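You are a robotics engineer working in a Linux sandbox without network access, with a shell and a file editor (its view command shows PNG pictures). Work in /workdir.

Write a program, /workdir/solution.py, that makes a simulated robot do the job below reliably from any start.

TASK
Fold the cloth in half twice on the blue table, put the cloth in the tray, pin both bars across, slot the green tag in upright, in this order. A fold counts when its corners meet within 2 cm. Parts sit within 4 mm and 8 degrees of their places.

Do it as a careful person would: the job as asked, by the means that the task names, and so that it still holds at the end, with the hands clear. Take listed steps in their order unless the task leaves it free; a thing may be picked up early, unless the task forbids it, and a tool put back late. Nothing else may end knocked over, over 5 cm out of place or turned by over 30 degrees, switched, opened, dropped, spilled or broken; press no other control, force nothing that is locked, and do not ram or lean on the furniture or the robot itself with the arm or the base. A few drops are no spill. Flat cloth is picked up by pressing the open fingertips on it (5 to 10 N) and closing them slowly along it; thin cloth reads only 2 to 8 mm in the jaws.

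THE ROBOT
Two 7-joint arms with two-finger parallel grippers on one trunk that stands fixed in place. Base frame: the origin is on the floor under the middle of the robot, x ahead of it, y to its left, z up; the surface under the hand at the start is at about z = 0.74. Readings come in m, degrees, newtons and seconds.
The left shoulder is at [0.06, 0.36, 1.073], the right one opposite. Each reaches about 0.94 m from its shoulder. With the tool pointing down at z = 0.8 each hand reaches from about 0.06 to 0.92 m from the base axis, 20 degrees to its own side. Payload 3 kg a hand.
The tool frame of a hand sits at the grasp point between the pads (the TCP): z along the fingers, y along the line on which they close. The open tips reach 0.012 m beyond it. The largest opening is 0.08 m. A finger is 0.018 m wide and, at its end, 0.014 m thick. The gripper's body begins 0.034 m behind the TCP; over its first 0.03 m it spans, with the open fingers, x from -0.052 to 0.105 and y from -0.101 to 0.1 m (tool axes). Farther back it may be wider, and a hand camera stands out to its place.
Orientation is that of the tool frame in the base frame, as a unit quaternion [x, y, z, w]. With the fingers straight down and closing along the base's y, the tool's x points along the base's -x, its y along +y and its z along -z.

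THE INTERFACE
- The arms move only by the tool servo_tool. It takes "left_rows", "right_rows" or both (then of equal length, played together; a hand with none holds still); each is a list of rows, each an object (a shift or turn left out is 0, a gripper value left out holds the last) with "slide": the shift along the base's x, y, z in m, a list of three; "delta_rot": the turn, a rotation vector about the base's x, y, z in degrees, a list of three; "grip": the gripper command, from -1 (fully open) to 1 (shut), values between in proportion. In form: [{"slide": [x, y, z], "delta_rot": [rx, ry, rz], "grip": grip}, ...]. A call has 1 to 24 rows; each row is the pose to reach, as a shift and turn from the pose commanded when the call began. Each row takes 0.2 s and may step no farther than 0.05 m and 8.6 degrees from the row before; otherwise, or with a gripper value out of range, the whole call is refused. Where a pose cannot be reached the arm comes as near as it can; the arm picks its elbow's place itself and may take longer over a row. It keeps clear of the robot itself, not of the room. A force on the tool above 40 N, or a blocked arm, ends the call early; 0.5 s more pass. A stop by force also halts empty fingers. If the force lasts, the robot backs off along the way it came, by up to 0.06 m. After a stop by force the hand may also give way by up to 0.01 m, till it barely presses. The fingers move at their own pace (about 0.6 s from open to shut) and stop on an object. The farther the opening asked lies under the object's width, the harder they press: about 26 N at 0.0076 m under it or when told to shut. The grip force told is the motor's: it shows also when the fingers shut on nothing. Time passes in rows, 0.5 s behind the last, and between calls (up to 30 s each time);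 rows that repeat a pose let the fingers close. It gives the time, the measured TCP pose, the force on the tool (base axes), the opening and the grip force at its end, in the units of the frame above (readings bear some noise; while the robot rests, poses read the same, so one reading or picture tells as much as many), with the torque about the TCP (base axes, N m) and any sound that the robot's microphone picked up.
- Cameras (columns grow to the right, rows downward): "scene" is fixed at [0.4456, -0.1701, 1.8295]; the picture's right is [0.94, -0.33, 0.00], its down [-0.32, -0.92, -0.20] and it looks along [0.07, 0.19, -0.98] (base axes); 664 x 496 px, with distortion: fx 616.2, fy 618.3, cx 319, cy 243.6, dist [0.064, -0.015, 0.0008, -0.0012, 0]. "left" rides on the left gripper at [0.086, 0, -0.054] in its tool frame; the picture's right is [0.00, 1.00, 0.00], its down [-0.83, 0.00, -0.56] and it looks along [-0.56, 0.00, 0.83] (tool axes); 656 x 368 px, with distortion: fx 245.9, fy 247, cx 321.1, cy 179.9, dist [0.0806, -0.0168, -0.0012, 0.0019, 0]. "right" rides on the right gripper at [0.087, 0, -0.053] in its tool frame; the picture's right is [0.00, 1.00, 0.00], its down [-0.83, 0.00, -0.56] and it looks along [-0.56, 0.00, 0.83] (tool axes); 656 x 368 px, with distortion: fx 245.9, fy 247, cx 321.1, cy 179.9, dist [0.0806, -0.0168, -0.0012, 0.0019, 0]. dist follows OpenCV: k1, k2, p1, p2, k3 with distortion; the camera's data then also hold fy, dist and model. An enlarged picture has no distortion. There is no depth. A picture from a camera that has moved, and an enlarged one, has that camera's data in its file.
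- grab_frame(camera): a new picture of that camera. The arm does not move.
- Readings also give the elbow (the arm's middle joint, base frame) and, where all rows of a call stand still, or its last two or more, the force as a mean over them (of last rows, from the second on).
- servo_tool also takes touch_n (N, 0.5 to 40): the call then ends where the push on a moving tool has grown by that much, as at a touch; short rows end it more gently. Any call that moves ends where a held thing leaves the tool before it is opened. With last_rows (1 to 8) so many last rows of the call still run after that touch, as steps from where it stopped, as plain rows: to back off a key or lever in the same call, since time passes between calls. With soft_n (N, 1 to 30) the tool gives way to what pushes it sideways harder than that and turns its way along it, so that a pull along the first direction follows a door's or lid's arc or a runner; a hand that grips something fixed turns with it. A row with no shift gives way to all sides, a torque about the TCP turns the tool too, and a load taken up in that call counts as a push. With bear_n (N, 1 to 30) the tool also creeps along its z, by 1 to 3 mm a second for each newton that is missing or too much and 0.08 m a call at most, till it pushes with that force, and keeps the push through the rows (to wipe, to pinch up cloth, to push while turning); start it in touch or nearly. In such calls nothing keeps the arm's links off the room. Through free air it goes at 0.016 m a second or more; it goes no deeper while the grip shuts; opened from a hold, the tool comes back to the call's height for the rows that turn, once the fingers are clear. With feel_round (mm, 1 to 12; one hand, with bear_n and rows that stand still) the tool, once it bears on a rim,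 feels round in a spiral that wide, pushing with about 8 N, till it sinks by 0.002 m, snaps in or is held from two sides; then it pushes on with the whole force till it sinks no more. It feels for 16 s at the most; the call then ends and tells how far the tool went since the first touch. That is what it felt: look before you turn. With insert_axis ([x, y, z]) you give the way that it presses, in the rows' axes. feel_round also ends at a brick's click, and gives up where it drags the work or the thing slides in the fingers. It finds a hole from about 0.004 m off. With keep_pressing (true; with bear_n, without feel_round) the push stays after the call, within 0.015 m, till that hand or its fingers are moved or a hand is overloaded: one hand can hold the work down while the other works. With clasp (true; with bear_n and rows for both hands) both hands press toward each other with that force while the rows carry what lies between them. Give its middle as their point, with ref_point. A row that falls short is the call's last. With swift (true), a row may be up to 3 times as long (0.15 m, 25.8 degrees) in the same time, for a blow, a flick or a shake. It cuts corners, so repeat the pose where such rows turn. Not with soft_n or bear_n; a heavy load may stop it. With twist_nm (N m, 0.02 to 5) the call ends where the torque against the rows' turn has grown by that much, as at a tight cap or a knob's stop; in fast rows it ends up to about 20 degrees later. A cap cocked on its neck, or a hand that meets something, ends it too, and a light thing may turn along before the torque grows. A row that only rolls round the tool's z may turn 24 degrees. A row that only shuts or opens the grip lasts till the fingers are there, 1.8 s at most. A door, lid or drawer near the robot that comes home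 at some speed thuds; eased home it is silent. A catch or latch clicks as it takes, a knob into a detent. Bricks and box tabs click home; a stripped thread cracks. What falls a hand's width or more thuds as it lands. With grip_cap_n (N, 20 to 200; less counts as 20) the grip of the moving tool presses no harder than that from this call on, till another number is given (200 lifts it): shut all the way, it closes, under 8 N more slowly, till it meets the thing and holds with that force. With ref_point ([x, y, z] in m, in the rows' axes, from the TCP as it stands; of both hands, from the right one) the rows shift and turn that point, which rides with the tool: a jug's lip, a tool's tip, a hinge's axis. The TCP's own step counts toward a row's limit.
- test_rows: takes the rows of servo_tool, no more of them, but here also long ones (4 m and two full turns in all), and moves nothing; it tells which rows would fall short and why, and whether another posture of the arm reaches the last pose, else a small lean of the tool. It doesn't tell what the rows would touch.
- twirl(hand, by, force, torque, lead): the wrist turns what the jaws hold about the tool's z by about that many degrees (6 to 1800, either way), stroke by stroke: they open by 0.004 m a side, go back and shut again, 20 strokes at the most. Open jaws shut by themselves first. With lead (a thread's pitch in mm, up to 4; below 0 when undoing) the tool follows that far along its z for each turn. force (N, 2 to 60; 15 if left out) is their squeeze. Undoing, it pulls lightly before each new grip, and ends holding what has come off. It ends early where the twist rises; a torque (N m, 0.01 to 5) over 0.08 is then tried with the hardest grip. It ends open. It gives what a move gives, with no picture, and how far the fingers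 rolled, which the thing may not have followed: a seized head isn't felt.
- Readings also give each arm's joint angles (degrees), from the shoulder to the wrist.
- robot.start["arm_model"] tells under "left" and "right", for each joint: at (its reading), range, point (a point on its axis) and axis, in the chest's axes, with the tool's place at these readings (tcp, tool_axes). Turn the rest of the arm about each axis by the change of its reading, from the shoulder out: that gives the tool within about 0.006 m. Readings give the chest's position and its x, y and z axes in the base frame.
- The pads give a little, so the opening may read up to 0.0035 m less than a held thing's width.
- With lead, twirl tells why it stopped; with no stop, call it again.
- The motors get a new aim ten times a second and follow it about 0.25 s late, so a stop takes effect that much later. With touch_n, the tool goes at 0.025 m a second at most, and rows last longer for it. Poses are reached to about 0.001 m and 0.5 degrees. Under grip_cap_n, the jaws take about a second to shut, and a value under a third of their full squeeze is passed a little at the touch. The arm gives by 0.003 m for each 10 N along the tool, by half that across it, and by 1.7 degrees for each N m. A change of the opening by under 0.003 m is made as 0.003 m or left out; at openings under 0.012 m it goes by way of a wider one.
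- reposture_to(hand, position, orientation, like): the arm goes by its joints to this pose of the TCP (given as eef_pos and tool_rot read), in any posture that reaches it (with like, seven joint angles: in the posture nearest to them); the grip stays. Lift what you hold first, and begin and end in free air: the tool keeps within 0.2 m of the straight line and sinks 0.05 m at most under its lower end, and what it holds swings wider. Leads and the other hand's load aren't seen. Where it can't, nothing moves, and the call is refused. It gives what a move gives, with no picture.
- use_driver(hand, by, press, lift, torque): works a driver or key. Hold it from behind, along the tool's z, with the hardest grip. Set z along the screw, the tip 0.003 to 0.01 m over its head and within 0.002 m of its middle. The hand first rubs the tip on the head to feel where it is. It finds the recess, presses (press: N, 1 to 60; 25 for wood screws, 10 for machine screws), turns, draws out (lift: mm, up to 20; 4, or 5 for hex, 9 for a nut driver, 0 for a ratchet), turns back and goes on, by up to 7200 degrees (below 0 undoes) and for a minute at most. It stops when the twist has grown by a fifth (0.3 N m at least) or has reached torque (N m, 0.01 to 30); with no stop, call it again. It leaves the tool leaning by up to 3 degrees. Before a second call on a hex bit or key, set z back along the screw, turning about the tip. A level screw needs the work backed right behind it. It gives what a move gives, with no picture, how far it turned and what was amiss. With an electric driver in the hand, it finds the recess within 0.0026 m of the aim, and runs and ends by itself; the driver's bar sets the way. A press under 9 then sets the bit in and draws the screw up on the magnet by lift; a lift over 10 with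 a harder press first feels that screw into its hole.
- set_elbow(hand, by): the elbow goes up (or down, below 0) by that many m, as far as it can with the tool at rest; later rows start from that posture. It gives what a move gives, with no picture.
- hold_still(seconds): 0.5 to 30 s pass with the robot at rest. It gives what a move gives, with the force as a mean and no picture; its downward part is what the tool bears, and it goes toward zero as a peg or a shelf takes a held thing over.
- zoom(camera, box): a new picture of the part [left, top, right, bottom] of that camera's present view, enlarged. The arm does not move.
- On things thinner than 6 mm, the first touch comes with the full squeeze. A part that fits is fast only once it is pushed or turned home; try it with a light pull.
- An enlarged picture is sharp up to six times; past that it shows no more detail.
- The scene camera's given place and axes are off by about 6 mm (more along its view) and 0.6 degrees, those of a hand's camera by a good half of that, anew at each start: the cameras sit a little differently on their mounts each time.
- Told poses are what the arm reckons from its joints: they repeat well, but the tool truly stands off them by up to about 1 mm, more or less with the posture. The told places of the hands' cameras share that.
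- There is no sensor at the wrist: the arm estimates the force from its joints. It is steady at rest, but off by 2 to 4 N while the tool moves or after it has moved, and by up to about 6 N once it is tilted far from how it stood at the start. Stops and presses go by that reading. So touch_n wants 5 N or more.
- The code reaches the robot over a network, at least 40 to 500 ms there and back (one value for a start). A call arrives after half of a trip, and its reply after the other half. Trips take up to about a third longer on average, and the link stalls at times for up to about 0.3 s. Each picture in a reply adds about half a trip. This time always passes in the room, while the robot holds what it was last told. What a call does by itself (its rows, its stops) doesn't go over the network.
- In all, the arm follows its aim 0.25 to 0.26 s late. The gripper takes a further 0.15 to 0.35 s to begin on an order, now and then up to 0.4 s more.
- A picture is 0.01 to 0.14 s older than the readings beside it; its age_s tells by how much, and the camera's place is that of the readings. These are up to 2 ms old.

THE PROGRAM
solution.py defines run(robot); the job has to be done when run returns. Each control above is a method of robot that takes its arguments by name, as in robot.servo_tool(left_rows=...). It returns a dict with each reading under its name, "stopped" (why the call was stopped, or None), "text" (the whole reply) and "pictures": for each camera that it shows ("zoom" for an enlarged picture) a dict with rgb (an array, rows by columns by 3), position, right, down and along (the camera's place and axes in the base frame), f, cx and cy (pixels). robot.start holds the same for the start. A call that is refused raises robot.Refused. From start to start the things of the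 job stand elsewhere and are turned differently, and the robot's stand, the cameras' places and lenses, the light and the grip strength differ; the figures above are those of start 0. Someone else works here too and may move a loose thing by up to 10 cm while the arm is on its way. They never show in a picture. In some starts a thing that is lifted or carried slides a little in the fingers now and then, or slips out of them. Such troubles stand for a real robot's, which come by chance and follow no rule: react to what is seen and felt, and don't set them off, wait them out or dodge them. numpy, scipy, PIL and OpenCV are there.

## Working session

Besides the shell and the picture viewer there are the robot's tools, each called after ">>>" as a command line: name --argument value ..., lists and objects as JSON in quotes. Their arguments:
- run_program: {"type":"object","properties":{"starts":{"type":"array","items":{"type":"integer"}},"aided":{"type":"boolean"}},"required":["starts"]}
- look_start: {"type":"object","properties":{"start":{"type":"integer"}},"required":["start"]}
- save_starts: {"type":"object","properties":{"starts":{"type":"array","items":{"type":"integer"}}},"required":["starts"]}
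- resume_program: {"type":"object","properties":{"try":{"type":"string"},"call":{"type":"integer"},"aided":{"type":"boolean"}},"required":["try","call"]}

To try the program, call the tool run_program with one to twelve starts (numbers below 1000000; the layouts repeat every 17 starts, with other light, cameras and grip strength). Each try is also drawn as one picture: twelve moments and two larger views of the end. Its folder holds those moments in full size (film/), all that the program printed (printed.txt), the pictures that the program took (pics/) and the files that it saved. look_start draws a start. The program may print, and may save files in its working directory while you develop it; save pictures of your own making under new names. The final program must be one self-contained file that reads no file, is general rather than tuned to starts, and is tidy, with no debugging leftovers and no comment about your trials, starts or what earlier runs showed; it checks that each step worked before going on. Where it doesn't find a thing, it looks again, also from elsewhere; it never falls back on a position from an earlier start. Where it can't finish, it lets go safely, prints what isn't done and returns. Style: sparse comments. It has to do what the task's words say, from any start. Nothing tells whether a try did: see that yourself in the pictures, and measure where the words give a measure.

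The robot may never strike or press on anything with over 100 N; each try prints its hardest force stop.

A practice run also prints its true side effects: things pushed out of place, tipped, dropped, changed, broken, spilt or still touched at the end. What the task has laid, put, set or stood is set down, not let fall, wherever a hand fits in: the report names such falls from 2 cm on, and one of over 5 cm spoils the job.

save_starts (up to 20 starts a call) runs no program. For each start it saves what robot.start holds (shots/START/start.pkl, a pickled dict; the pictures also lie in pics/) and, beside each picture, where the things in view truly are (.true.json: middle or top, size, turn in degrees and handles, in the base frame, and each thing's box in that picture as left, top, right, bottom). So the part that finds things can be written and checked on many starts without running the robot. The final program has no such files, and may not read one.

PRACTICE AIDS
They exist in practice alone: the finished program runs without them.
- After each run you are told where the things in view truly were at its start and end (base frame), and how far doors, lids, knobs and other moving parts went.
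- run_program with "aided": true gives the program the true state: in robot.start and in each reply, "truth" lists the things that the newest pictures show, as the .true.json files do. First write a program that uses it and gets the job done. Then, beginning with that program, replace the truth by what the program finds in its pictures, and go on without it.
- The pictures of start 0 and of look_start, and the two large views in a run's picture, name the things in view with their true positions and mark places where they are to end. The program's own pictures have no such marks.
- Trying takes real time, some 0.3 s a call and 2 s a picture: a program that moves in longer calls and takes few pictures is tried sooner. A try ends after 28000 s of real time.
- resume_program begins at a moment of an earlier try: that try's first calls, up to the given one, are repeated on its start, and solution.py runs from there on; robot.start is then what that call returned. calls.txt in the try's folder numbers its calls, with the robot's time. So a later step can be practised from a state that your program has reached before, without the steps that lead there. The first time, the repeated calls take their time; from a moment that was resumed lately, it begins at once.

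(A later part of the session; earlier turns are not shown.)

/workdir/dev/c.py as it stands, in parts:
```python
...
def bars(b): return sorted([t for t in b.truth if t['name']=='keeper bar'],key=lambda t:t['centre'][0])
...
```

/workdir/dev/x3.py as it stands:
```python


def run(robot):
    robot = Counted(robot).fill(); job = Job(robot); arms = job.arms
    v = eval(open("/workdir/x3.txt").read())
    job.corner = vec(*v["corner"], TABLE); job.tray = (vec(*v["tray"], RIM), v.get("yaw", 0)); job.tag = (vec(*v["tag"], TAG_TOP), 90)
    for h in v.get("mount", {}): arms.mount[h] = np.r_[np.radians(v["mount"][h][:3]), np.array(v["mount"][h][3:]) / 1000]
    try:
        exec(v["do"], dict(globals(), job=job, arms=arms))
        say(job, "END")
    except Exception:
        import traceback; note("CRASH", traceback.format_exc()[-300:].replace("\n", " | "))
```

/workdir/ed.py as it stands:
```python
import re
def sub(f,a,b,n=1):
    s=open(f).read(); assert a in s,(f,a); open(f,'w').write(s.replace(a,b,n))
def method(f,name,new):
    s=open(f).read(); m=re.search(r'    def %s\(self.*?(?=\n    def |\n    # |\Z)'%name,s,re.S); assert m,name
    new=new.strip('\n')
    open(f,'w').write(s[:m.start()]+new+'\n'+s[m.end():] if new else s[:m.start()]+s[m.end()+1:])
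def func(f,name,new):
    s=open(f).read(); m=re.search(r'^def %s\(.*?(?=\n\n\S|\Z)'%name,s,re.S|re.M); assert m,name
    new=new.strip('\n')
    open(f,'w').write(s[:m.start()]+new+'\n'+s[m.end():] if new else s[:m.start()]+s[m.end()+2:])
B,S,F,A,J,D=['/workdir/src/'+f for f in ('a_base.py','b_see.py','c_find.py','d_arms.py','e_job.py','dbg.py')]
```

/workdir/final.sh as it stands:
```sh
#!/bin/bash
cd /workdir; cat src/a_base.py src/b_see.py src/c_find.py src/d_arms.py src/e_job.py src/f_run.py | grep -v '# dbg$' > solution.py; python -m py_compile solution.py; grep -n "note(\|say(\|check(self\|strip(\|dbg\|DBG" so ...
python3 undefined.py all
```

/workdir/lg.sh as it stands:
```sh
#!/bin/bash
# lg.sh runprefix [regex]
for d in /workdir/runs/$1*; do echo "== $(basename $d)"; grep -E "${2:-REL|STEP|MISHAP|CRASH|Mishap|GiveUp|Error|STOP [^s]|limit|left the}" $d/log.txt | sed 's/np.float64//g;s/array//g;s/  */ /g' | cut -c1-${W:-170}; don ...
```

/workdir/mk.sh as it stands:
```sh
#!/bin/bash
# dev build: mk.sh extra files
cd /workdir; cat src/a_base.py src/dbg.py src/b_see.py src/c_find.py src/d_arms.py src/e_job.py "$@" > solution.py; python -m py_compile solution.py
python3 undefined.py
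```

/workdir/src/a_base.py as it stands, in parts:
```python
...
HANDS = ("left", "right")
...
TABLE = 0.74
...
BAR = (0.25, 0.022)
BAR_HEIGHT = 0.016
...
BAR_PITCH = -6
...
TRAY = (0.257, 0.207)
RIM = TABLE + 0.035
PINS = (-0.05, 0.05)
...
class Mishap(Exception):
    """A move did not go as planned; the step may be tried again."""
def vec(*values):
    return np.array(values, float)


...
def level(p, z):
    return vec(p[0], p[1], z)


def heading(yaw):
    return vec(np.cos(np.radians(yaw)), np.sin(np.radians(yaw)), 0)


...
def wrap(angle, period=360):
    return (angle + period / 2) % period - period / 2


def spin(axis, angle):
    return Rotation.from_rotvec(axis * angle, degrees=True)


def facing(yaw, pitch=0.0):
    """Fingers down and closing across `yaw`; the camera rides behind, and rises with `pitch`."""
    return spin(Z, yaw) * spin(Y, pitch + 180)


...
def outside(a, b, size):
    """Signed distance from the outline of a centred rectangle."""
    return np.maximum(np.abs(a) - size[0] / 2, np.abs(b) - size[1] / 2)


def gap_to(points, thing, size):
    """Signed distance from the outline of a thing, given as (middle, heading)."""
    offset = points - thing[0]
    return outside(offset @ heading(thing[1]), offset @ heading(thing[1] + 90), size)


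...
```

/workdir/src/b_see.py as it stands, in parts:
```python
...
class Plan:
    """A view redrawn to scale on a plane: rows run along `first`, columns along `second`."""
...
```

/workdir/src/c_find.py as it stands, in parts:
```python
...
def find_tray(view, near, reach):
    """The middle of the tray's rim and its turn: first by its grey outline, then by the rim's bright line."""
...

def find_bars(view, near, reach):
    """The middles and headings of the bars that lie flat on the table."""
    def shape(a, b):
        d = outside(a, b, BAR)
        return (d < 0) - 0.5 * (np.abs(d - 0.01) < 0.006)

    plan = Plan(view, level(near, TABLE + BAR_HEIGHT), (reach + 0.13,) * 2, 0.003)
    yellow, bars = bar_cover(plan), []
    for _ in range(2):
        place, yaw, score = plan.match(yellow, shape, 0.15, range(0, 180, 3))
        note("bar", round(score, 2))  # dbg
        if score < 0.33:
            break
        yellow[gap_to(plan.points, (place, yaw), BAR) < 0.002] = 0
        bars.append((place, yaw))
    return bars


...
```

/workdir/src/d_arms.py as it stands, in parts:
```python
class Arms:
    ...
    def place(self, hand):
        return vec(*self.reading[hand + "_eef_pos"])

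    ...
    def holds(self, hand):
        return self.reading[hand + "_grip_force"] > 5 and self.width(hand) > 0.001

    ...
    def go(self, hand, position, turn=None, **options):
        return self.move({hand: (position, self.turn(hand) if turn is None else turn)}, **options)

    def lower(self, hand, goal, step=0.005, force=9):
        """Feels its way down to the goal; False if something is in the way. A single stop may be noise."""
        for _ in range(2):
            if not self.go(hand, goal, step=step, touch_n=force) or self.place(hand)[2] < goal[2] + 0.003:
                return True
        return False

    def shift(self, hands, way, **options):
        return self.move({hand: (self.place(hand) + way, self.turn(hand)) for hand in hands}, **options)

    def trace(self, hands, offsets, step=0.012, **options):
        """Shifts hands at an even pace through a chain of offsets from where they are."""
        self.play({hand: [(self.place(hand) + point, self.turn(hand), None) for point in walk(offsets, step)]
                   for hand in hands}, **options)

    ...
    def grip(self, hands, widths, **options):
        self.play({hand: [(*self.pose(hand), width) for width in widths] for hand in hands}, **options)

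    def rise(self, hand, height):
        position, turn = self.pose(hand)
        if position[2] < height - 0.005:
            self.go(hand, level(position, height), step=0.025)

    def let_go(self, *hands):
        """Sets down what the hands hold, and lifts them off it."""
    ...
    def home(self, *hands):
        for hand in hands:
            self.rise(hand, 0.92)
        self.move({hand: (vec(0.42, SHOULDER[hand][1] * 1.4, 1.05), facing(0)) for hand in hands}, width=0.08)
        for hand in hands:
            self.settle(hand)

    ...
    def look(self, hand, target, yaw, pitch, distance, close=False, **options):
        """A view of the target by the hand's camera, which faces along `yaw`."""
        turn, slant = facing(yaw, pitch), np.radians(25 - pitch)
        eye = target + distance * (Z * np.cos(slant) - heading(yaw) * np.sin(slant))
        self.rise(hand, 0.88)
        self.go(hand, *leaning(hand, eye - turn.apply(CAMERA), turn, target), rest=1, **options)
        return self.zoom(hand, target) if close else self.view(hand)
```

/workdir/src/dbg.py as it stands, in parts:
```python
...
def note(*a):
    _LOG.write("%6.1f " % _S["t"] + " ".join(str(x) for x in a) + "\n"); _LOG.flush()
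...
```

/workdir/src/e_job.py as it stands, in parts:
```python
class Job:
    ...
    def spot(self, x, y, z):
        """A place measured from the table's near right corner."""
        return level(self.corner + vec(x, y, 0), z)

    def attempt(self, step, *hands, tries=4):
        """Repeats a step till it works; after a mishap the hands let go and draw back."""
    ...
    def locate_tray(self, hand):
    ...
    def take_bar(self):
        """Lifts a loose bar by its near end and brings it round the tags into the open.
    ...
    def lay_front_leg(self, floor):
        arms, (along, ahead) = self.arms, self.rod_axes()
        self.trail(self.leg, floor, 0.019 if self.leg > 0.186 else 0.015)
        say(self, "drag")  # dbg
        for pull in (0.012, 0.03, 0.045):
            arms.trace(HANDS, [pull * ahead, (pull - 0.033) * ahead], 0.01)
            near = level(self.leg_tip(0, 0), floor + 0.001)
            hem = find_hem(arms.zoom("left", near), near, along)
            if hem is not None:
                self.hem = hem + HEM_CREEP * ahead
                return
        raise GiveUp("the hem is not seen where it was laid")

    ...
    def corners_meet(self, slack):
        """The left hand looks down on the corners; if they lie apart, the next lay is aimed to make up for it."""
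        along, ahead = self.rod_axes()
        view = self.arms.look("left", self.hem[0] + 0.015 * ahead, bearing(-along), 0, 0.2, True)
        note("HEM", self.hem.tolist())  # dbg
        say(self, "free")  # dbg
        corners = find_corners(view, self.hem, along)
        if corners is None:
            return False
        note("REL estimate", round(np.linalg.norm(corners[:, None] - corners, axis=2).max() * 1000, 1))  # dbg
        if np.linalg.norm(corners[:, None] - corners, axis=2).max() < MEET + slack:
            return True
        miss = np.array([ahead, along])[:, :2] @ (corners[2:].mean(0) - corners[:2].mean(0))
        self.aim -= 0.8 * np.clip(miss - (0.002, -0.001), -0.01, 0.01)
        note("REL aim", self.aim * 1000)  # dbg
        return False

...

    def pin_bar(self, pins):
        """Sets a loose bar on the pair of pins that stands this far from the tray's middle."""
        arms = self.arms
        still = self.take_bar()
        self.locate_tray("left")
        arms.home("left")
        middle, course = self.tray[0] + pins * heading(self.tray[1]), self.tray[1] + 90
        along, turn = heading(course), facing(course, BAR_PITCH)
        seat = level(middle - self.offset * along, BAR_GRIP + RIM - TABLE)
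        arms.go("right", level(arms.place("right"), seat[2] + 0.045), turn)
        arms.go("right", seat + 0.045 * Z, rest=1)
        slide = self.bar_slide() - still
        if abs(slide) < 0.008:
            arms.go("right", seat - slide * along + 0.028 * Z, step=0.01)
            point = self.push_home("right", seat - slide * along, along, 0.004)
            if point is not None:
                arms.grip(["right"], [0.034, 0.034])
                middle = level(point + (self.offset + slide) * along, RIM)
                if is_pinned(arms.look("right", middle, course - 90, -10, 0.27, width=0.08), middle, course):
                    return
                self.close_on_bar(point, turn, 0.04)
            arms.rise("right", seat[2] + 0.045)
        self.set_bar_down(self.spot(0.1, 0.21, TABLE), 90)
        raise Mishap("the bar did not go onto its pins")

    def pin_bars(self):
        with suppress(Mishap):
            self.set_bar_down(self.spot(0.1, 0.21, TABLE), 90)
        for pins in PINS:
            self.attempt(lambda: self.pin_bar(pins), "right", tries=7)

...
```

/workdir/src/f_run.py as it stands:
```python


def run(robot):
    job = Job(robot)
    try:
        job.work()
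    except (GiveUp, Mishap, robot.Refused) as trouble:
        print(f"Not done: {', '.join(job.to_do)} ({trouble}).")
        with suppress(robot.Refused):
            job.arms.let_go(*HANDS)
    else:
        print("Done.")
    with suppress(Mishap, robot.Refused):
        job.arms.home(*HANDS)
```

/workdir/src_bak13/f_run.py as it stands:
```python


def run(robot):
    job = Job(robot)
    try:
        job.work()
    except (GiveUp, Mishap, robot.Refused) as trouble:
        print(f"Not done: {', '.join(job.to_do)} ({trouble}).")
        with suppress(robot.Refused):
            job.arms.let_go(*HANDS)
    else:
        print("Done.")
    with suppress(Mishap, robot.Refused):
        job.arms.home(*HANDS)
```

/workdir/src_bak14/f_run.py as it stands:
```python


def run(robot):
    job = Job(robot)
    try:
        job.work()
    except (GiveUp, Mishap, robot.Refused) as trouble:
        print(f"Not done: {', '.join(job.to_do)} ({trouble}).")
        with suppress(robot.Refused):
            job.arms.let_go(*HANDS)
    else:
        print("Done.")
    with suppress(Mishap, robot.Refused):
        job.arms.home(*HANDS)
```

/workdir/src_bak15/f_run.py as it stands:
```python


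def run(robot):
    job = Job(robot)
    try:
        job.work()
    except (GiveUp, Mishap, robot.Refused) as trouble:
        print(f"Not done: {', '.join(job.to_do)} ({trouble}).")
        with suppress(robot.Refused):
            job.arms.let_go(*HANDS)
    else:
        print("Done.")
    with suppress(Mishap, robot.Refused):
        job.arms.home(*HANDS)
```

View /workdir/view/b.png

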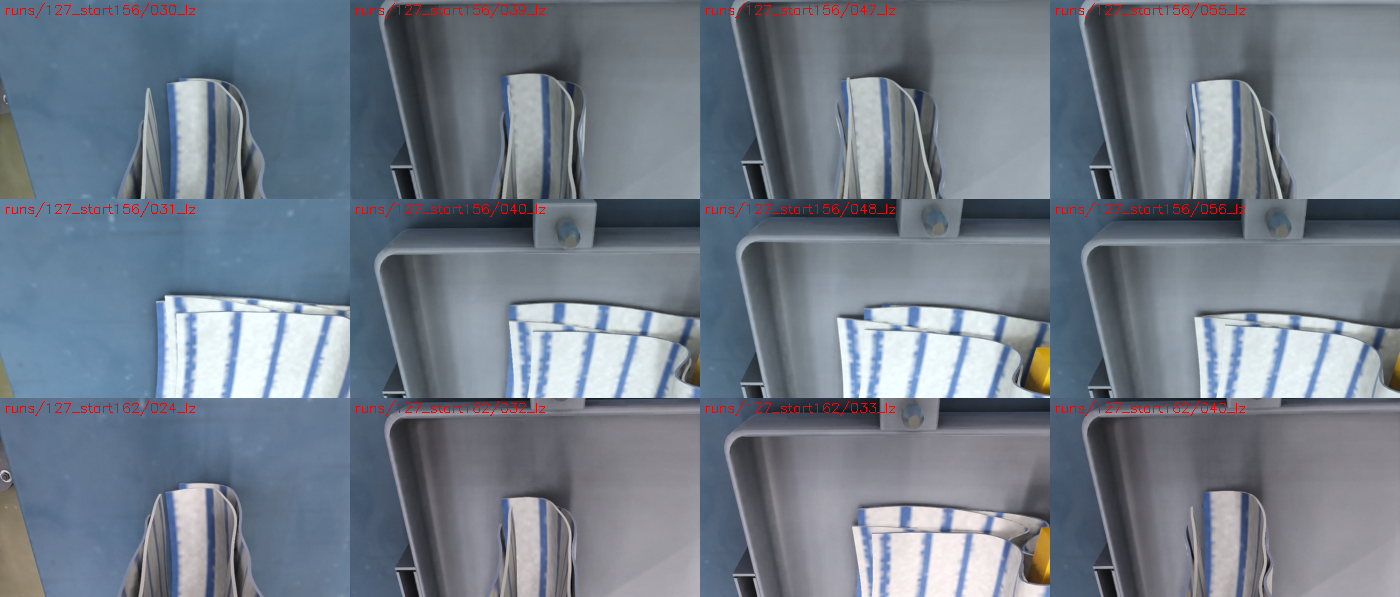

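```bash
cd /workdir; cp -r src src_bak16; cat > e1.py <<'EOF'
from ed import *
sub(J, """        for pull in (0.012, 0.03, 0.045):
            arms.trace(HANDS, [pull * ahead, (pull - 0.033) * ahead], 0.01)
""", """        for pull in (0.012, 0.045, 0.06):
            # Going back keeps the other leg from hanging in front of the hem.
            arms.trace(HANDS, [pull * ahead, (pull - 0.046) * ahead], 0.01)
""")
sub(J, "self.aim -= 0.8 * np.clip", "self.aim -= 0.5 * np.clip")
sub(F, '''def find_bars(view, near, reach):
    """The middles and headings of the bars that lie flat on the table."""''', '''def find_bars(view, near, reach, floor=TABLE):
    """The middles and headings of the bars that lie flat at that height."""''')
sub(F, "plan = Plan(view, level(near, TABLE + BAR_HEIGHT), (reach + 0.13,) * 2, 0.003)", "plan = Plan(view, level(near, floor + BAR_HEIGHT), (reach + 0.13,) * 2, 0.003)")
sub(J, '''    def pin_bar(self, pins):
        """Sets a loose bar on the pair of pins that stands this far from the tray's middle."""
        arms = self.arms
        still = self.take_bar()
        self.locate_tray("left")
''', '''    def seat_bar(self, pins, still):
        """Sets the held bar on the pair of pins that stands this far from the tray's middle."""
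        arms = self.arms
        self.locate_tray("left")
''')
sub(J, '''    def pin_bars(self):
''', '''    def locate_stray(self, pins):
        """A bar that lies on the tray, other than one pinned earlier; seen from straight above, as it may lean."""
        target = self.tray[0] - 0.05 * Y
        for _ in range(2):
            view = self.arms.look("left", target, 0, 25, 0.33, width=0.08)
            self.tray = find_tray(view, self.tray[0], 0.13) or self.tray
            pinned = [level(self.tray[0] + p * heading(self.tray[1]), RIM + BAR_HEIGHT) for p in PINS if p < pins]
            for target, course in find_bars(view, target, 0.15, RIM):
                line = target + np.outer(np.linspace(-0.5, 0.5, 11), BAR[0] * heading(course))
                note("REL stray", target, course, gap_to(line, self.tray, TRAY).min())  # dbg
                if gap_to(line, self.tray, TRAY).min() < 0 and all(np.linalg.norm(target - p) > 0.015 for p in pinned):
                    break
            else:
                return None
        return target, course

    def clear_tray(self, pins):
        """Lifts a bar that has fallen on the tray by its middle, whose height is felt, and lays it in the open."""
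        arms, stray = self.arms, self.locate_stray(pins)
        if stray:
            middle, course = stray
            arms.go("left", level(middle, 0.86), facing(wrap(course + 90, 180) - 90), width=0)
            arms.lower("left", level(middle, TABLE + 0.02), 0.003, 5)
            top = arms.place("left") - 0.012 * Z
            arms.shift(["left"], 0.02 * Z)
            arms.grip(["left"], [0.045])
            arms.lower("left", top)
            arms.grip(["left"], [0], grip_cap_n=200)
            if not arms.holds("left"):
                raise Mishap("the bar was missed")
            arms.rise("left", 0.88)
            self.bars.insert(0, (self.spot(0.1, 0.21, TABLE + BAR_HEIGHT), 90))
            arms.go("left", level(self.bars[0][0], 0.88), facing(-90), step=0.03)
            arms.let_go("left")
        arms.home("left")

    def pin_bar(self, pins):
        still = self.take_bar()
        try:
            self.seat_bar(pins, still)
        except Mishap:
            self.arms.let_go("right")
            self.arms.home("right")
            self.attempt(lambda: self.clear_tray(pins), "left")
            raise

    def pin_bars(self):
''')
EOF
PYTHONPATH=. python3 e1.py; ls -la runs | tail -12; ls runs/127_start160 | grep -v "^0"; grep -n "48[0-9]\.\| 32[0-9]\.\| 36[0-9]\." runs/127_start160/calls.txt | cut -c1-110; grep -E "mount|survey" runs/127_start160/log.txt | cut -c1-300
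```

```text
drwxr-xr-x   4 agent agent  4096 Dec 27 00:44 126_start150
drwxr-xr-x   4 agent agent  4096 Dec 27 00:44 126_start152
drwxr-xr-x   4 agent agent  4096 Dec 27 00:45 126_start153
drwxr-xr-x   4 agent agent  4096 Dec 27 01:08 127_start156
drwxr-xr-x   4 agent agent  4096 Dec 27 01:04 127_start157
drwxr-xr-x   4 agent agent  4096 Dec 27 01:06 127_start158
drwxr-xr-x   4 agent agent  4096 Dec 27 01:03 127_start159
drwxr-xr-x   4 agent agent  4096 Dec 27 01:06 127_start160
drwxr-xr-x   4 agent agent  4096 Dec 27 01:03 127_start161
drwxr-xr-x   4 agent agent  4096 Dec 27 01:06 127_start162
drwxr-xr-x   4 agent agent  4096 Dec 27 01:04 127_start163
drwxr-xr-x   4 agent agent  4096 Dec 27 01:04 127_start164
calls.txt
film
film.png
log.txt
pics
printed.txt
solution.py
179:179 321.9 s servo_tool
180:180 322.1 s grab_frame
181:181 325.5 s servo_tool
182:182 326.6 s servo_tool
183:183 329.4 s servo_tool
184:184 329.6 s grab_frame
202:202 363.2 s servo_tool
203:203 363.4 s grab_frame
204:204 366.8 s servo_tool
205:205 367.8 s servo_tool
288:288 481.5 s servo_tool
289:289 482.6 s servo_tool
290:290 484.7 s servo_tool
291:291 486.1 s servo_tool
292:292 487.2 s servo_tool
  18.5 mount left (array([-0.23,  0.19, -0.37]), array([ 5.31,  0.54, -5.42]))
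  37.7 mount right (array([ 0.01, -0.01,  0.03]), array([-3.06,  1.4 , -1.34]))
  37.7 survey [ 0.35 -0.3   0.74] (array([ 0.51, -0.06,  0.74]), 2.0) (array([0.55, 0.27, 0.78]), np.float64(0.011867921688544471)) (array([0.71, 0.08, 0.81]), 90) [(array([ 0.82, -0.1 ,  0.76]), 93.0), (array([ 0.69, -0.12,  0.76]), 93.0)]
```

```bash
cd /workdir; cat > x3.txt <<'EOF'
dict(corner=(0.35,-0.30), tray=(0.548,0.278), yaw=3, tag=(0.705,0.08), mount=dict(left=[-.23,.19,-.37,5.31,.54,-5.42], right=[.01,-.01,.03,-3.06,1.4,-1.34]),
do="""
def rescue():
    arms.let_go("right"); arms.home("right")
    job.attempt(lambda: job.clear_tray(0.05), "left")
rescue()
for x, y, yaw in ((0.59, 0.135, 90), (0.60, 0.20, 95), (0.565, 0.24, 80)):
    note("REL DROP", x, y, yaw)
    job.attempt(job.take_bar, "right")
    arms.go("right", level(arms.place("right"), 0.835), facing(yaw, BAR_PITCH))
    with suppress(Mishap):
        arms.go("right", vec(x, y, 0.835))
        arms.grip(["right"], [0.05, 0.05])
    rescue()
job.attempt(lambda: job.pin_bar(0.05), "right", tries=7)
arms.home(*HANDS)
""")
EOF
./mk.sh dev/x3.py; ls -d /workdir/runs/127_start160; cat runs/127_start160/printed.txt
```

```text
undefined: {}
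unknown attrs: set()
/workdir/runs/127_start160
Not done: pin both bars, slot the green tag (the bar was missed).
```

>>> resume_program --try "127_start160" --call 290

```text
start 160: the program ran to its end; ended at 1036 s after 314 calls; force stops 0; side effects: none; picture: runs/128_start160/film.png
truly, at the start (base frame, m): cloth middle [0.512, -0.065, 0.741], its own corners [[0.366, 0.113, 0.741], [0.389, -0.246, 0.742], [0.649, -0.239, 0.741], [0.626, 0.12, 0.741]], 100% lying open; blue table top [0.649, 0.365, 0.74], turned -90.0 degrees; tray top [0.545, 0.265, 0.744], turned -90.0 degrees; keeper bar middle [0.821, -0.1, 0.748], turned -89.0 degrees; keeper bar middle [0.696, -0.148, 0.748], turned -88.0 degrees; green tag middle [0.705, 0.08, 0.78], turned -90.0 degrees; tray middle [0.539, 0.265, 0.767], turned -90.0 degrees; red tag middle [0.765, 0.08, 0.78], turned -90.0 degrees; swatch pad middle [0.6, 0.465, 0.752], turned -180.0 degrees; binding roll middle [0.46, 0.465, 0.756], turned 90.0 degrees; leaflet middle [0.843, 0.375, 0.873], turned -90.0 degrees; brown mailer right inner wall middle [0.52, 0.563, 0.741], turned to 0.0 degrees (shut 90.0, open 0.0)
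truly, at the end (base frame, m): cloth middle [0.564, 0.272, 0.748], its own corners [[0.474, 0.333, 0.748], [0.473, 0.33, 0.747], [0.473, 0.328, 0.745], [0.488, 0.329, 0.75]], 28% lying open; blue table top [0.649, 0.365, 0.74], turned -90.0 degrees; tray top [0.552, 0.291, 0.744], turned -84.0 degrees; keeper bar middle [0.454, -0.096, 0.767], turned -90.0 degrees; keeper bar middle [0.456, -0.092, 0.748], turned -90.0 degrees; green tag middle [0.705, 0.08, 0.78], turned -90.0 degrees; binding roll middle [0.46, 0.465, 0.756], turned 90.0 degrees; brown mailer right inner wall middle [0.52, 0.563, 0.741], turned to 0.0 degrees (shut 90.0, open 0.0); brown mailer right front ear middle [0.428, 0.632, 0.741], turned to -0.0 degrees (shut 90.0, open 0.0); brown mailer right wall top middle [0.52, 0.595, 0.741], turned to 0.0 degrees (shut 90.0, open 0.0); brown mailer right outer wall middle [0.52, 0.627, 0.741], turned to 0.0 degrees (shut 90.0, open 0.0); swatch pad middle [0.6, 0.465, 0.752], turned -180.0 degrees; red tag middle [0.765, 0.08, 0.78], turned -90.0 degrees; brown mailer right back ear middle [0.612, 0.632, 0.741], turned to 0.0 degrees (shut 90.0, open 0.0); tray middle [0.547, 0.29, 0.767], turned -84.0 degrees; brown mailer front wall middle [0.427, 0.76, 0.741], turned to 0.0 degrees (shut 90.0, open 0.0)
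truly, parts that move: brown mailer right inner wall turns from 90 (shut) to 0 (open) degrees: 0 at the start, 0 to 0 on the way, 0 at the end; brown mailer right front ear turns from 90 (shut) to 0 (open) degrees: -0 at the start, -0 to -0 on the way, -0 at the end; brown mailer right wall top turns from 90 (shut) to 0 (open) degrees: 0 at the start, 0 to 0 on the way, 0 at the end; brown mailer right outer wall turns from 90 (shut) to 0 (open) degrees: 0 at the start, 0 to 0 on the way, 0 at the end; brown mailer right back ear turns from 90 (shut) to 0 (open) degrees: 0 at the start, 0 to 0 on the way, 0 at the end; brown mailer front wall turns from 90 (shut) to 0 (open) degrees: 0 at the start, 0 to 0 on the way, 0 at the end; brown mailer right lid wing turns from 90 (shut) to 0 (open) degrees: 0 at the start, 0 to 0 on the way, 0 at the end
```

```bash
cd /workdir; W=150 ./lg.sh 128 "REL|MISHAP|CRASH|left the|seat" | cut -c1-150 | head -70
```

```text
== 128_start160
 497.1 REL stray [0.5 0.28 0.79] 93.0 -0.07893847321984994
 497.1 REL stray [0.56 0.1 0.79] 96.0 -0.04975451507888134
 499.8 REL stray [0.5 0.26 0.79] 93.0 -0.08010582453430679
 535.3 REL DROP 0.59 0.135 90
 566.2 REL stray [0.59 0.21 0.79] 90.0 -0.09037599266166374
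 568.3 REL stray [0.59 0.22 0.79] 90.0 -0.08949096877069908
 604.3 REL DROP 0.6 0.2 95
 636.1 REL stray [0.56 0.09 0.79] 93.0 -0.037918389466611815
 638.8 REL stray [0.56 0.1 0.79] 93.0 -0.04965512916474099
 674.6 REL DROP 0.565 0.24 80
 708.4 REL stray [0.62 0.32 0.79] 81.0 -0.07102933620661928
 710.9 REL stray [0.58 0.28 0.79] 93.0 -0.09776199284190668
 750.7 MISHAP no holes
 802.7 seat [ 0.21 -0.43 20. ]
 807.7 seat [ 0.11 -2.93 20. ]
 812.5 seat [ 0.11 2.07 19.6 ]
 817.5 seat [ 4.01 -0.23 19.9 ]
 822.6 seat [-2.59 0.37 19.8 ]
 827.4 seat [ 3.21 -3.13 20.1 ]
 832.4 seat [-2.39 -2.23 20.1 ]
 837.2 seat [ 3.41 2.67 19.6 ]
 842.1 seat [-3.09 2.07 19.6 ]
 847.3 seat [ 0.51 -6.13 20.3 ]
 852.2 seat [ 0.51 5.67 19.6 ]
 857.8 seat [ 3.61 -5.23 20.7 ]
 862.8 seat [-2.59 -5.63 20.7 ]
 867.7 seat [ 3.91 6.07 19.5 ]
 872.9 seat [-2.49 5.67 19.7 ]
 897.7 REL stray [0.63 0.33 0.79] 81.0 -0.06680404764111836
 900.4 REL stray [0.63 0.33 0.79] 84.0 -0.062125883756053595
 935.8 MISHAP <lambda> the bar did not go onto its pins
 940.0 MISHAP no holes
 950.1 MISHAP <lambda> the bar was missed
 958.5 MISHAP no holes
 968.5 MISHAP <lambda> the bar was missed
 974.9 MISHAP no holes
 984.5 MISHAP <lambda> the bar was missed
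 990.9 MISHAP no holes
1000.7 MISHAP <lambda> the bar was missed
1007.1 MISHAP no holes
1017.0 MISHAP <lambda> the bar was missed
1023.4 MISHAP no holes
1033.5 MISHAP <lambda> the bar was missed
1036.4 CRASH ): | File "solution.py", line 1703, in run | exec(v["do"], dict(globals(), job=job, arms=arms)) | ~~~~^^^^^^^^^^^^^^^^^^^^^^^^^^^^^^^^^^^
```

View /workdir/runs/128_start160/film.png

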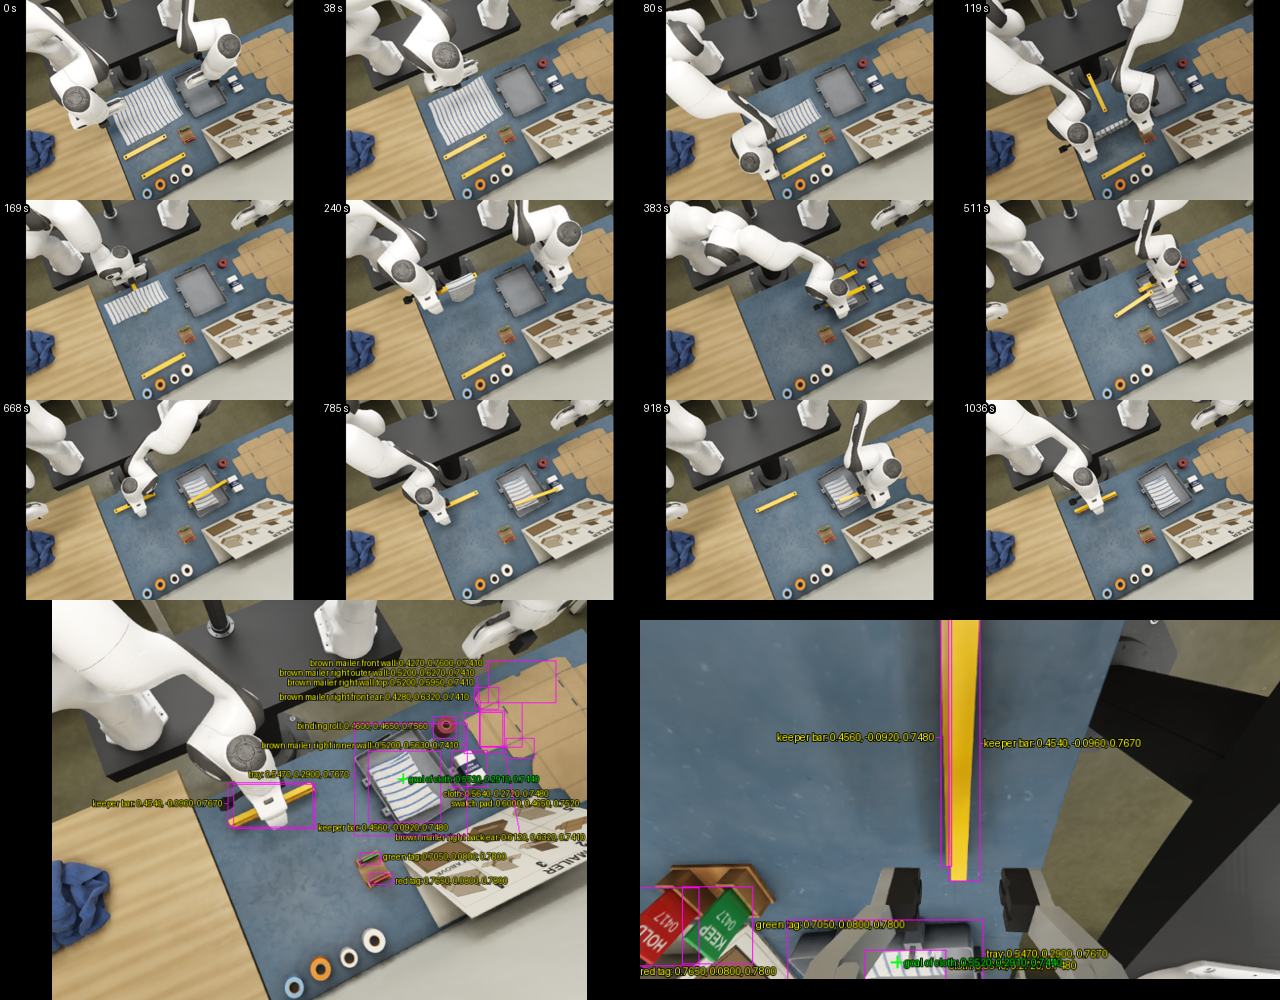

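```bash
cd /workdir; cat > e1.py <<'EOF'
from ed import *
method(J, "locate_stray", '''    def locate_stray(self, pins):
        """A bar that lies on the tray, other than one pinned earlier; seen from straight above, as it may lean."""
        def astray(middle, course):
            line = middle + np.outer(np.linspace(-0.5, 0.5, 11), BAR[0] * heading(course))
            offset = spin(Z, -self.tray[1]).apply(middle - self.tray[0])
            note("REL stray", offset, course, gap_to(line, self.tray, TRAY).min())  # dbg
            pinned = (pins != PINS[0] and outside(offset[0] - PINS[0], offset[1], (0.03, 0.1)) < 0
                      and abs(wrap(course - self.tray[1] - 90, 180)) < 8)
            return not pinned and gap_to(line, self.tray, TRAY).min() < 0

        stray = self.tray[0] - 0.05 * Y, 90
        for _ in range(2):
            view = self.arms.look("left", stray[0], 0, 25, 0.33, width=0.08)
            self.tray = find_tray(view, self.tray[0], 0.13) or self.tray
            stray = next((bar for bar in find_bars(view, stray[0], 0.15, RIM) if astray(*bar)), None)
            if not stray:
                break
        return stray
''')
EOF
PYTHONPATH=. python3 e1.py; ./mk.sh dev/x3.py; sed -i 's/(0.565, 0.24, 80))/(0.575, 0.17, 80))/' x3.txt
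```

```text
undefined: {}
unknown attrs: set()
```

>>> resume_program --try "127_start160" --call 290

```text
start 160: the program ran to its end; ended at 731 s after 130 calls; force stops 0; side effects: none; picture: runs/129_start160/film.png
truly, at the start (base frame, m): cloth middle [0.512, -0.065, 0.741], its own corners [[0.366, 0.113, 0.741], [0.389, -0.246, 0.742], [0.649, -0.239, 0.741], [0.626, 0.12, 0.741]], 100% lying open; blue table top [0.649, 0.365, 0.74], turned -90.0 degrees; tray top [0.545, 0.265, 0.744], turned -90.0 degrees; keeper bar middle [0.821, -0.1, 0.748], turned -89.0 degrees; keeper bar middle [0.696, -0.148, 0.748], turned -88.0 degrees; green tag middle [0.705, 0.08, 0.78], turned -90.0 degrees; tray middle [0.539, 0.265, 0.767], turned -90.0 degrees; red tag middle [0.765, 0.08, 0.78], turned -90.0 degrees; swatch pad middle [0.6, 0.465, 0.752], turned -180.0 degrees; binding roll middle [0.46, 0.465, 0.756], turned 90.0 degrees; leaflet middle [0.843, 0.375, 0.873], turned -90.0 degrees; brown mailer right inner wall middle [0.52, 0.563, 0.741], turned to 0.0 degrees (shut 90.0, open 0.0)
truly, at the end (base frame, m): cloth middle [0.56, 0.262, 0.748], its own corners [[0.473, 0.326, 0.748], [0.471, 0.323, 0.747], [0.471, 0.32, 0.745], [0.486, 0.323, 0.75]], 27% lying open; blue table top [0.649, 0.365, 0.74], turned -90.0 degrees; tray top [0.548, 0.278, 0.744], turned -87.0 degrees; keeper bar middle [0.52, -0.117, 0.748], turned -98.0 degrees; keeper bar middle [0.498, 0.276, 0.783], turned -87.0 degrees; green tag middle [0.705, 0.08, 0.78], turned -90.0 degrees; binding roll middle [0.46, 0.465, 0.756], turned 90.0 degrees; brown mailer right inner wall middle [0.52, 0.563, 0.741], turned to 0.0 degrees (shut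 90.0, open 0.0); brown mailer right front ear middle [0.428, 0.632, 0.741], turned to -0.0 degrees (shut 90.0, open 0.0); brown mailer right wall top middle [0.52, 0.595, 0.741], turned to 0.0 degrees (shut 90.0, open 0.0); brown mailer right outer wall middle [0.52, 0.627, 0.741], turned to 0.0 degrees (shut 90.0, open 0.0); swatch pad middle [0.6, 0.465, 0.752], turned -180.0 degrees; red tag middle [0.765, 0.08, 0.78], turned -90.0 degrees; brown mailer right back ear middle [0.612, 0.632, 0.741], turned to 0.0 degrees (shut 90.0, open 0.0); label roll middle [0.89, -0.155, 0.76], turned 90.0 degrees; tray middle [0.543, 0.277, 0.767], turned -87.0 degrees
truly, parts that move: brown mailer right inner wall turns from 90 (shut) to 0 (open) degrees: 0 at the start, 0 to 0 on the way, 0 at the end; brown mailer right front ear turns from 90 (shut) to 0 (open) degrees: -0 at the start, -0 to -0 on the way, -0 at the end; brown mailer right wall top turns from 90 (shut) to 0 (open) degrees: 0 at the start, 0 to 0 on the way, 0 at the end; brown mailer right outer wall turns from 90 (shut) to 0 (open) degrees: 0 at the start, 0 to 0 on the way, 0 at the end; brown mailer right back ear turns from 90 (shut) to 0 (open) degrees: 0 at the start, 0 to 0 on the way, 0 at the end; brown mailer front wall turns from 90 (shut) to 0 (open) degrees: 0 at the start, 0 to 0 on the way, 0 at the end
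```

```bash
cd /workdir; W=150 ./lg.sh 129 "REL|MISHAP|CRASH|left the|seat" | cut -c1-150 | head -60
```

```text
== 129_start160
 497.0 REL stray [-0. -0.18 0.02] 96.0 -0.049625442946097116
 499.5 REL stray [-0.05 -0. 0.02] 93.0 -0.07803552508823058
 499.5 REL stray [-0. -0.18 0.02] 96.0 -0.05262626446300189
 522.4 mv l [450.8 -89.9 855.8] w0.0 F[2 0 0] J[ 24 29 26 117 -20 38 -28] STOP stopped in row 5 (left hand): the held thing left the tool; the command
 529.6 REL DROP 0.59 0.135 90
 560.2 REL stray [-0.05 0. 0.02] 93.0 -0.078323724356793
 560.2 REL stray [ 0.01 -0.06 0.02] 63.0 -0.09023303476328126
 562.2 REL stray [-0.05 0. 0.02] 93.0 -0.07877264839847786
 562.2 REL stray [ 0.01 -0.06 0.02] 60.0 -0.08616639478320795
 597.8 REL DROP 0.6 0.2 95
 601.6 MISHAP no holes
 653.8 REL stray [-0.05 0. 0.02] 93.0 -0.08044011085681507
 653.8 REL stray [0.04 0.01 0.02] 93.0 -0.09220449422053058
 656.0 REL stray [-0.05 0. 0.02] 93.0 -0.08112781373240989
 656.0 REL stray [0.04 0. 0.02] 93.0 -0.09196387356356736
 690.4 REL DROP 0.575 0.17 80
 694.3 MISHAP no holes
 730.6 mv r [ 509.4 -190.2 835. ] w0.0 F[ 1 2 -1] J[-14 17 32 143 -10 20 -55] STOP stopped in row 2 (right hand): the held thing left the tool; the co
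 730.6 CRASH }, **options) | ^^^^^^^^^^^^^^^^^^^^^^^^^^^^^^^^^^^^^^^^^^^^^^^^^^^^^^^^^^^^^^^^^^^^^^^^^^^^^ | File "solution.py", line 719, in play | r
```

```bash
cd /workdir; ./final.sh; awk 'length>120{print FILENAME":"FNR": "length}' solution.py; wc -l solution.py; python3 -m pyflakes solution.py 2>/dev/null | head; cat src/b_see.py
```

```text
1127:    def clear_strip(self):
1233:    def lift_strip(self):
undefined: {}
unknown attrs: set()
unused: ['run'] []
1571 solution.py


class View:
    """A picture and its camera; `mount` corrects the camera's told turn (rad) and place (m)."""

    def __init__(self, picture, gains, mount=np.zeros(6), jaws=np.inf):
        self.picture, self.rgb, self.jaws = picture, (picture["rgb"] * gains).astype(np.float32), jaws
        self.remount(mount)

    def remount(self, mount):
        told = np.array([self.picture[k] for k in ("right", "down", "along")], float)
        self.axes = Rotation.from_rotvec(mount[:3]).as_matrix() @ told
        self.eye = np.array(self.picture["position"], float) + mount[3:] @ told

    def project(self, points):
        c = self.picture
        k1, k2, p1, p2, k3 = c.get("dist", np.zeros(5))
        q = (points - self.eye) @ self.axes.T
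        x, y = np.clip(np.moveaxis(q[..., :2] / np.maximum(q[..., 2:], 1e-6), -1, 0), -1.6, 1.6)
        r = x * x + y * y
        gain = 1 + r * (k1 + r * (k2 + r * k3))
        return (c["cx"] + c["f"] * (x * gain + 2 * p1 * x * y + p2 * (r + 2 * x * x)),
                c["cy"] + c.get("fy", c["f"]) * (y * gain + 2 * p2 * x * y + p1 * (r + 2 * y * y)))

    def shows(self, points):
        u, v = self.project(points)
        clear = (v < FINGER_ROW) | (np.abs(u - self.picture["cx"]) < 1170 * (self.jaws - 0.02))
        return clear & (u > 1) & (v > 1) & (u < self.rgb.shape[1] - 2) & (v < self.rgb.shape[0] - 2)


class Plan:
    """A view redrawn to scale on a plane: rows run along `first`, columns along `second`."""

    def __init__(self, view, centre, reach, step, first=X, second=None):
        self.centre, self.step, self.first = centre, step, first
        self.second = np.cross(Z, first) if second is None else second
        self.half = np.round(np.array(reach) / step).astype(int)
        self.points = self.at(*np.indices(2 * self.half + 1))
        u, v = (a.astype(np.float32) for a in view.project(self.points))
        self.rgb = np.maximum(cv2.remap(view.rgb, u, v, cv2.INTER_CUBIC, borderMode=cv2.BORDER_REPLICATE), 1)
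        self.seen = view.shows(self.points)

    def at(self, row, column):
        return self.centre + self.step * (np.multiply.outer(row - self.half[0], self.first)
                                          + np.multiply.outer(column - self.half[1], self.second))

    def index(self, points):
        return [(points - self.centre) @ axis / self.step + half
                for axis, half in zip((self.first, self.second), self.half)]

    def blur(self, image, sigma):
        return cv2.GaussianBlur(image.astype(np.float32), (0, 0), sigma / self.step)

    def match(self, image, shape, reach, turns):
        """The best place and turn of a template shape(along, across), and its score."""
        span = np.arange(-int(reach / self.step), int(reach / self.step) + 1) * self.step
        a, b = np.meshgrid(span, span, indexing="ij")
        image = (image * self.seen).astype(np.float32)
        best = None
        for turn in turns:
            c, s, _ = heading(turn)
            kernel = shape(c * a + s * b, c * b - s * a).astype(np.float32)
            score = cv2.filter2D(image, -1, kernel / np.abs(kernel).sum(), borderType=cv2.BORDER_CONSTANT)
            if best is None or score.max() > best[2]:
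                best = (self.at(*np.unravel_index(score.argmax(), score.shape)),
                        bearing(self.first) + turn, float(score.max()))
        return best


def white_balance(rgb):
    """The gains that take a camera's colour cast out of the palest things in its picture."""
    white = np.median(rgb[rgb[..., 2] >= np.percentile(rgb[..., 2], 97)], axis=0) + 1
    return np.clip(white[1] / white, 0.85, 1.15)


def ramp(x, low, high):
    return np.clip((x - low) / (high - low), 0, 1)


def contrast(rgb, first, second):
    return (rgb[..., first] - rgb[..., second]) / (rgb[..., first] + rgb[..., second] + 8)


def blueness(rgb):
    return ramp(contrast(rgb, 2, 0), -0.02, 0.06) * ramp(rgb[..., 2], 45, 70)


def yellowness(rgb):
    return ramp(contrast(rgb, 1, 2), 0.2, 0.32) * (np.abs(contrast(rgb, 0, 1) - 0.07) < 0.12)


def greenness(rgb):
    return ramp(np.minimum(contrast(rgb, 1, 0), contrast(rgb, 1, 2)), 0.05, 0.15)


def tint(plan, first, second):
    rgb = plan.blur(plan.rgb, 0.0004) + 4
    return np.log(rgb[..., first] / rgb[..., second])


def patches(mask, least):
    """The mask without its specks of fewer pixels."""
    _, labels, stats, _ = cv2.connectedComponentsWithStats(mask.astype(np.uint8))
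    return (labels > 0) & (stats[labels, cv2.CC_STAT_AREA] >= least)


def table_colour(plan):
    blue = plan.seen & (contrast(plan.rgb, 2, 0) > 0.07)
    return np.median(plan.rgb[blue if blue.any() else ...].reshape(-1, 3), axis=0)


def edge_shape(size, width):
    def shape(a, b):
        d = outside(a, b, size) / width
        return -d * np.exp(-d * d)
    return shape


def find_mount(views, middle, yaw):
    """The camera correction under which all views of the flat cloth agree, if there is one."""
    def mismatch(mount):
        samples = []
        for view, plan, layer, (eye, axes) in zip(views, plans, layers, told):
            view.remount(mount)
            rays = (points - view.eye) @ view.axes.T @ axes
            hits = eye + rays * (middle[2] - eye[2]) / rays[:, 2:]
            samples.append(map_coordinates(layer, plan.index(hits), order=1, mode="nearest"))
        return np.concatenate([(samples[i] - samples[j])[shown[i] & shown[j]]
                               for i in range(len(views)) for j in range(i)])

    middle, half = level(middle, TABLE + 0.002), np.array(CLOTH) / 2
    told = [(view.eye, view.axes) for view in views]
    plans = [Plan(view, middle, half + 0.05, 0.001, heading(yaw)) for view in views]
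    lights = [np.log(plan.rgb[..., 0] + plan.rgb[..., 2] + 10) for plan in plans]
    grid = (slice(35, -35, 3),) * 2
    points = plans[0].points[grid].reshape(-1, 3)
    shown = [(plan.blur(plan.seen, 0.008) > 0.97)[grid].ravel() for plan in plans]
    usual = np.repeat([0.006, 0.003], 3)
    for mount in np.r_[np.zeros((1, 6)), 2 * np.diag(usual), -2 * np.diag(usual)]:
        for sigma, doubt in ((0.006, 4), (0.002, 1)):
            layers = [plan.blur(light, sigma) - plan.blur(light, 2.5 * sigma) for plan, light in zip(plans, lights)]
            layers = [layer / layer[grid].ravel()[seen].std() for layer, seen in zip(layers, shown)]
            mount = least_squares(lambda m: np.r_[mismatch(m), doubt * m / usual], mount, x_scale=usual,
                                  loss="soft_l1", f_scale=0.5, max_nfev=12).x
        if np.std(mismatch(mount)) < 0.45:
            note("mismatch", np.std(mismatch(mount)))  # dbg
            return mount
    return None
```

```bash
cd /workdir; cp solution.py fallback_final17.py; cp -r src src_bak17; ./mk.sh src/f_run.py
```

```text
undefined: {}
unknown attrs: set()
```

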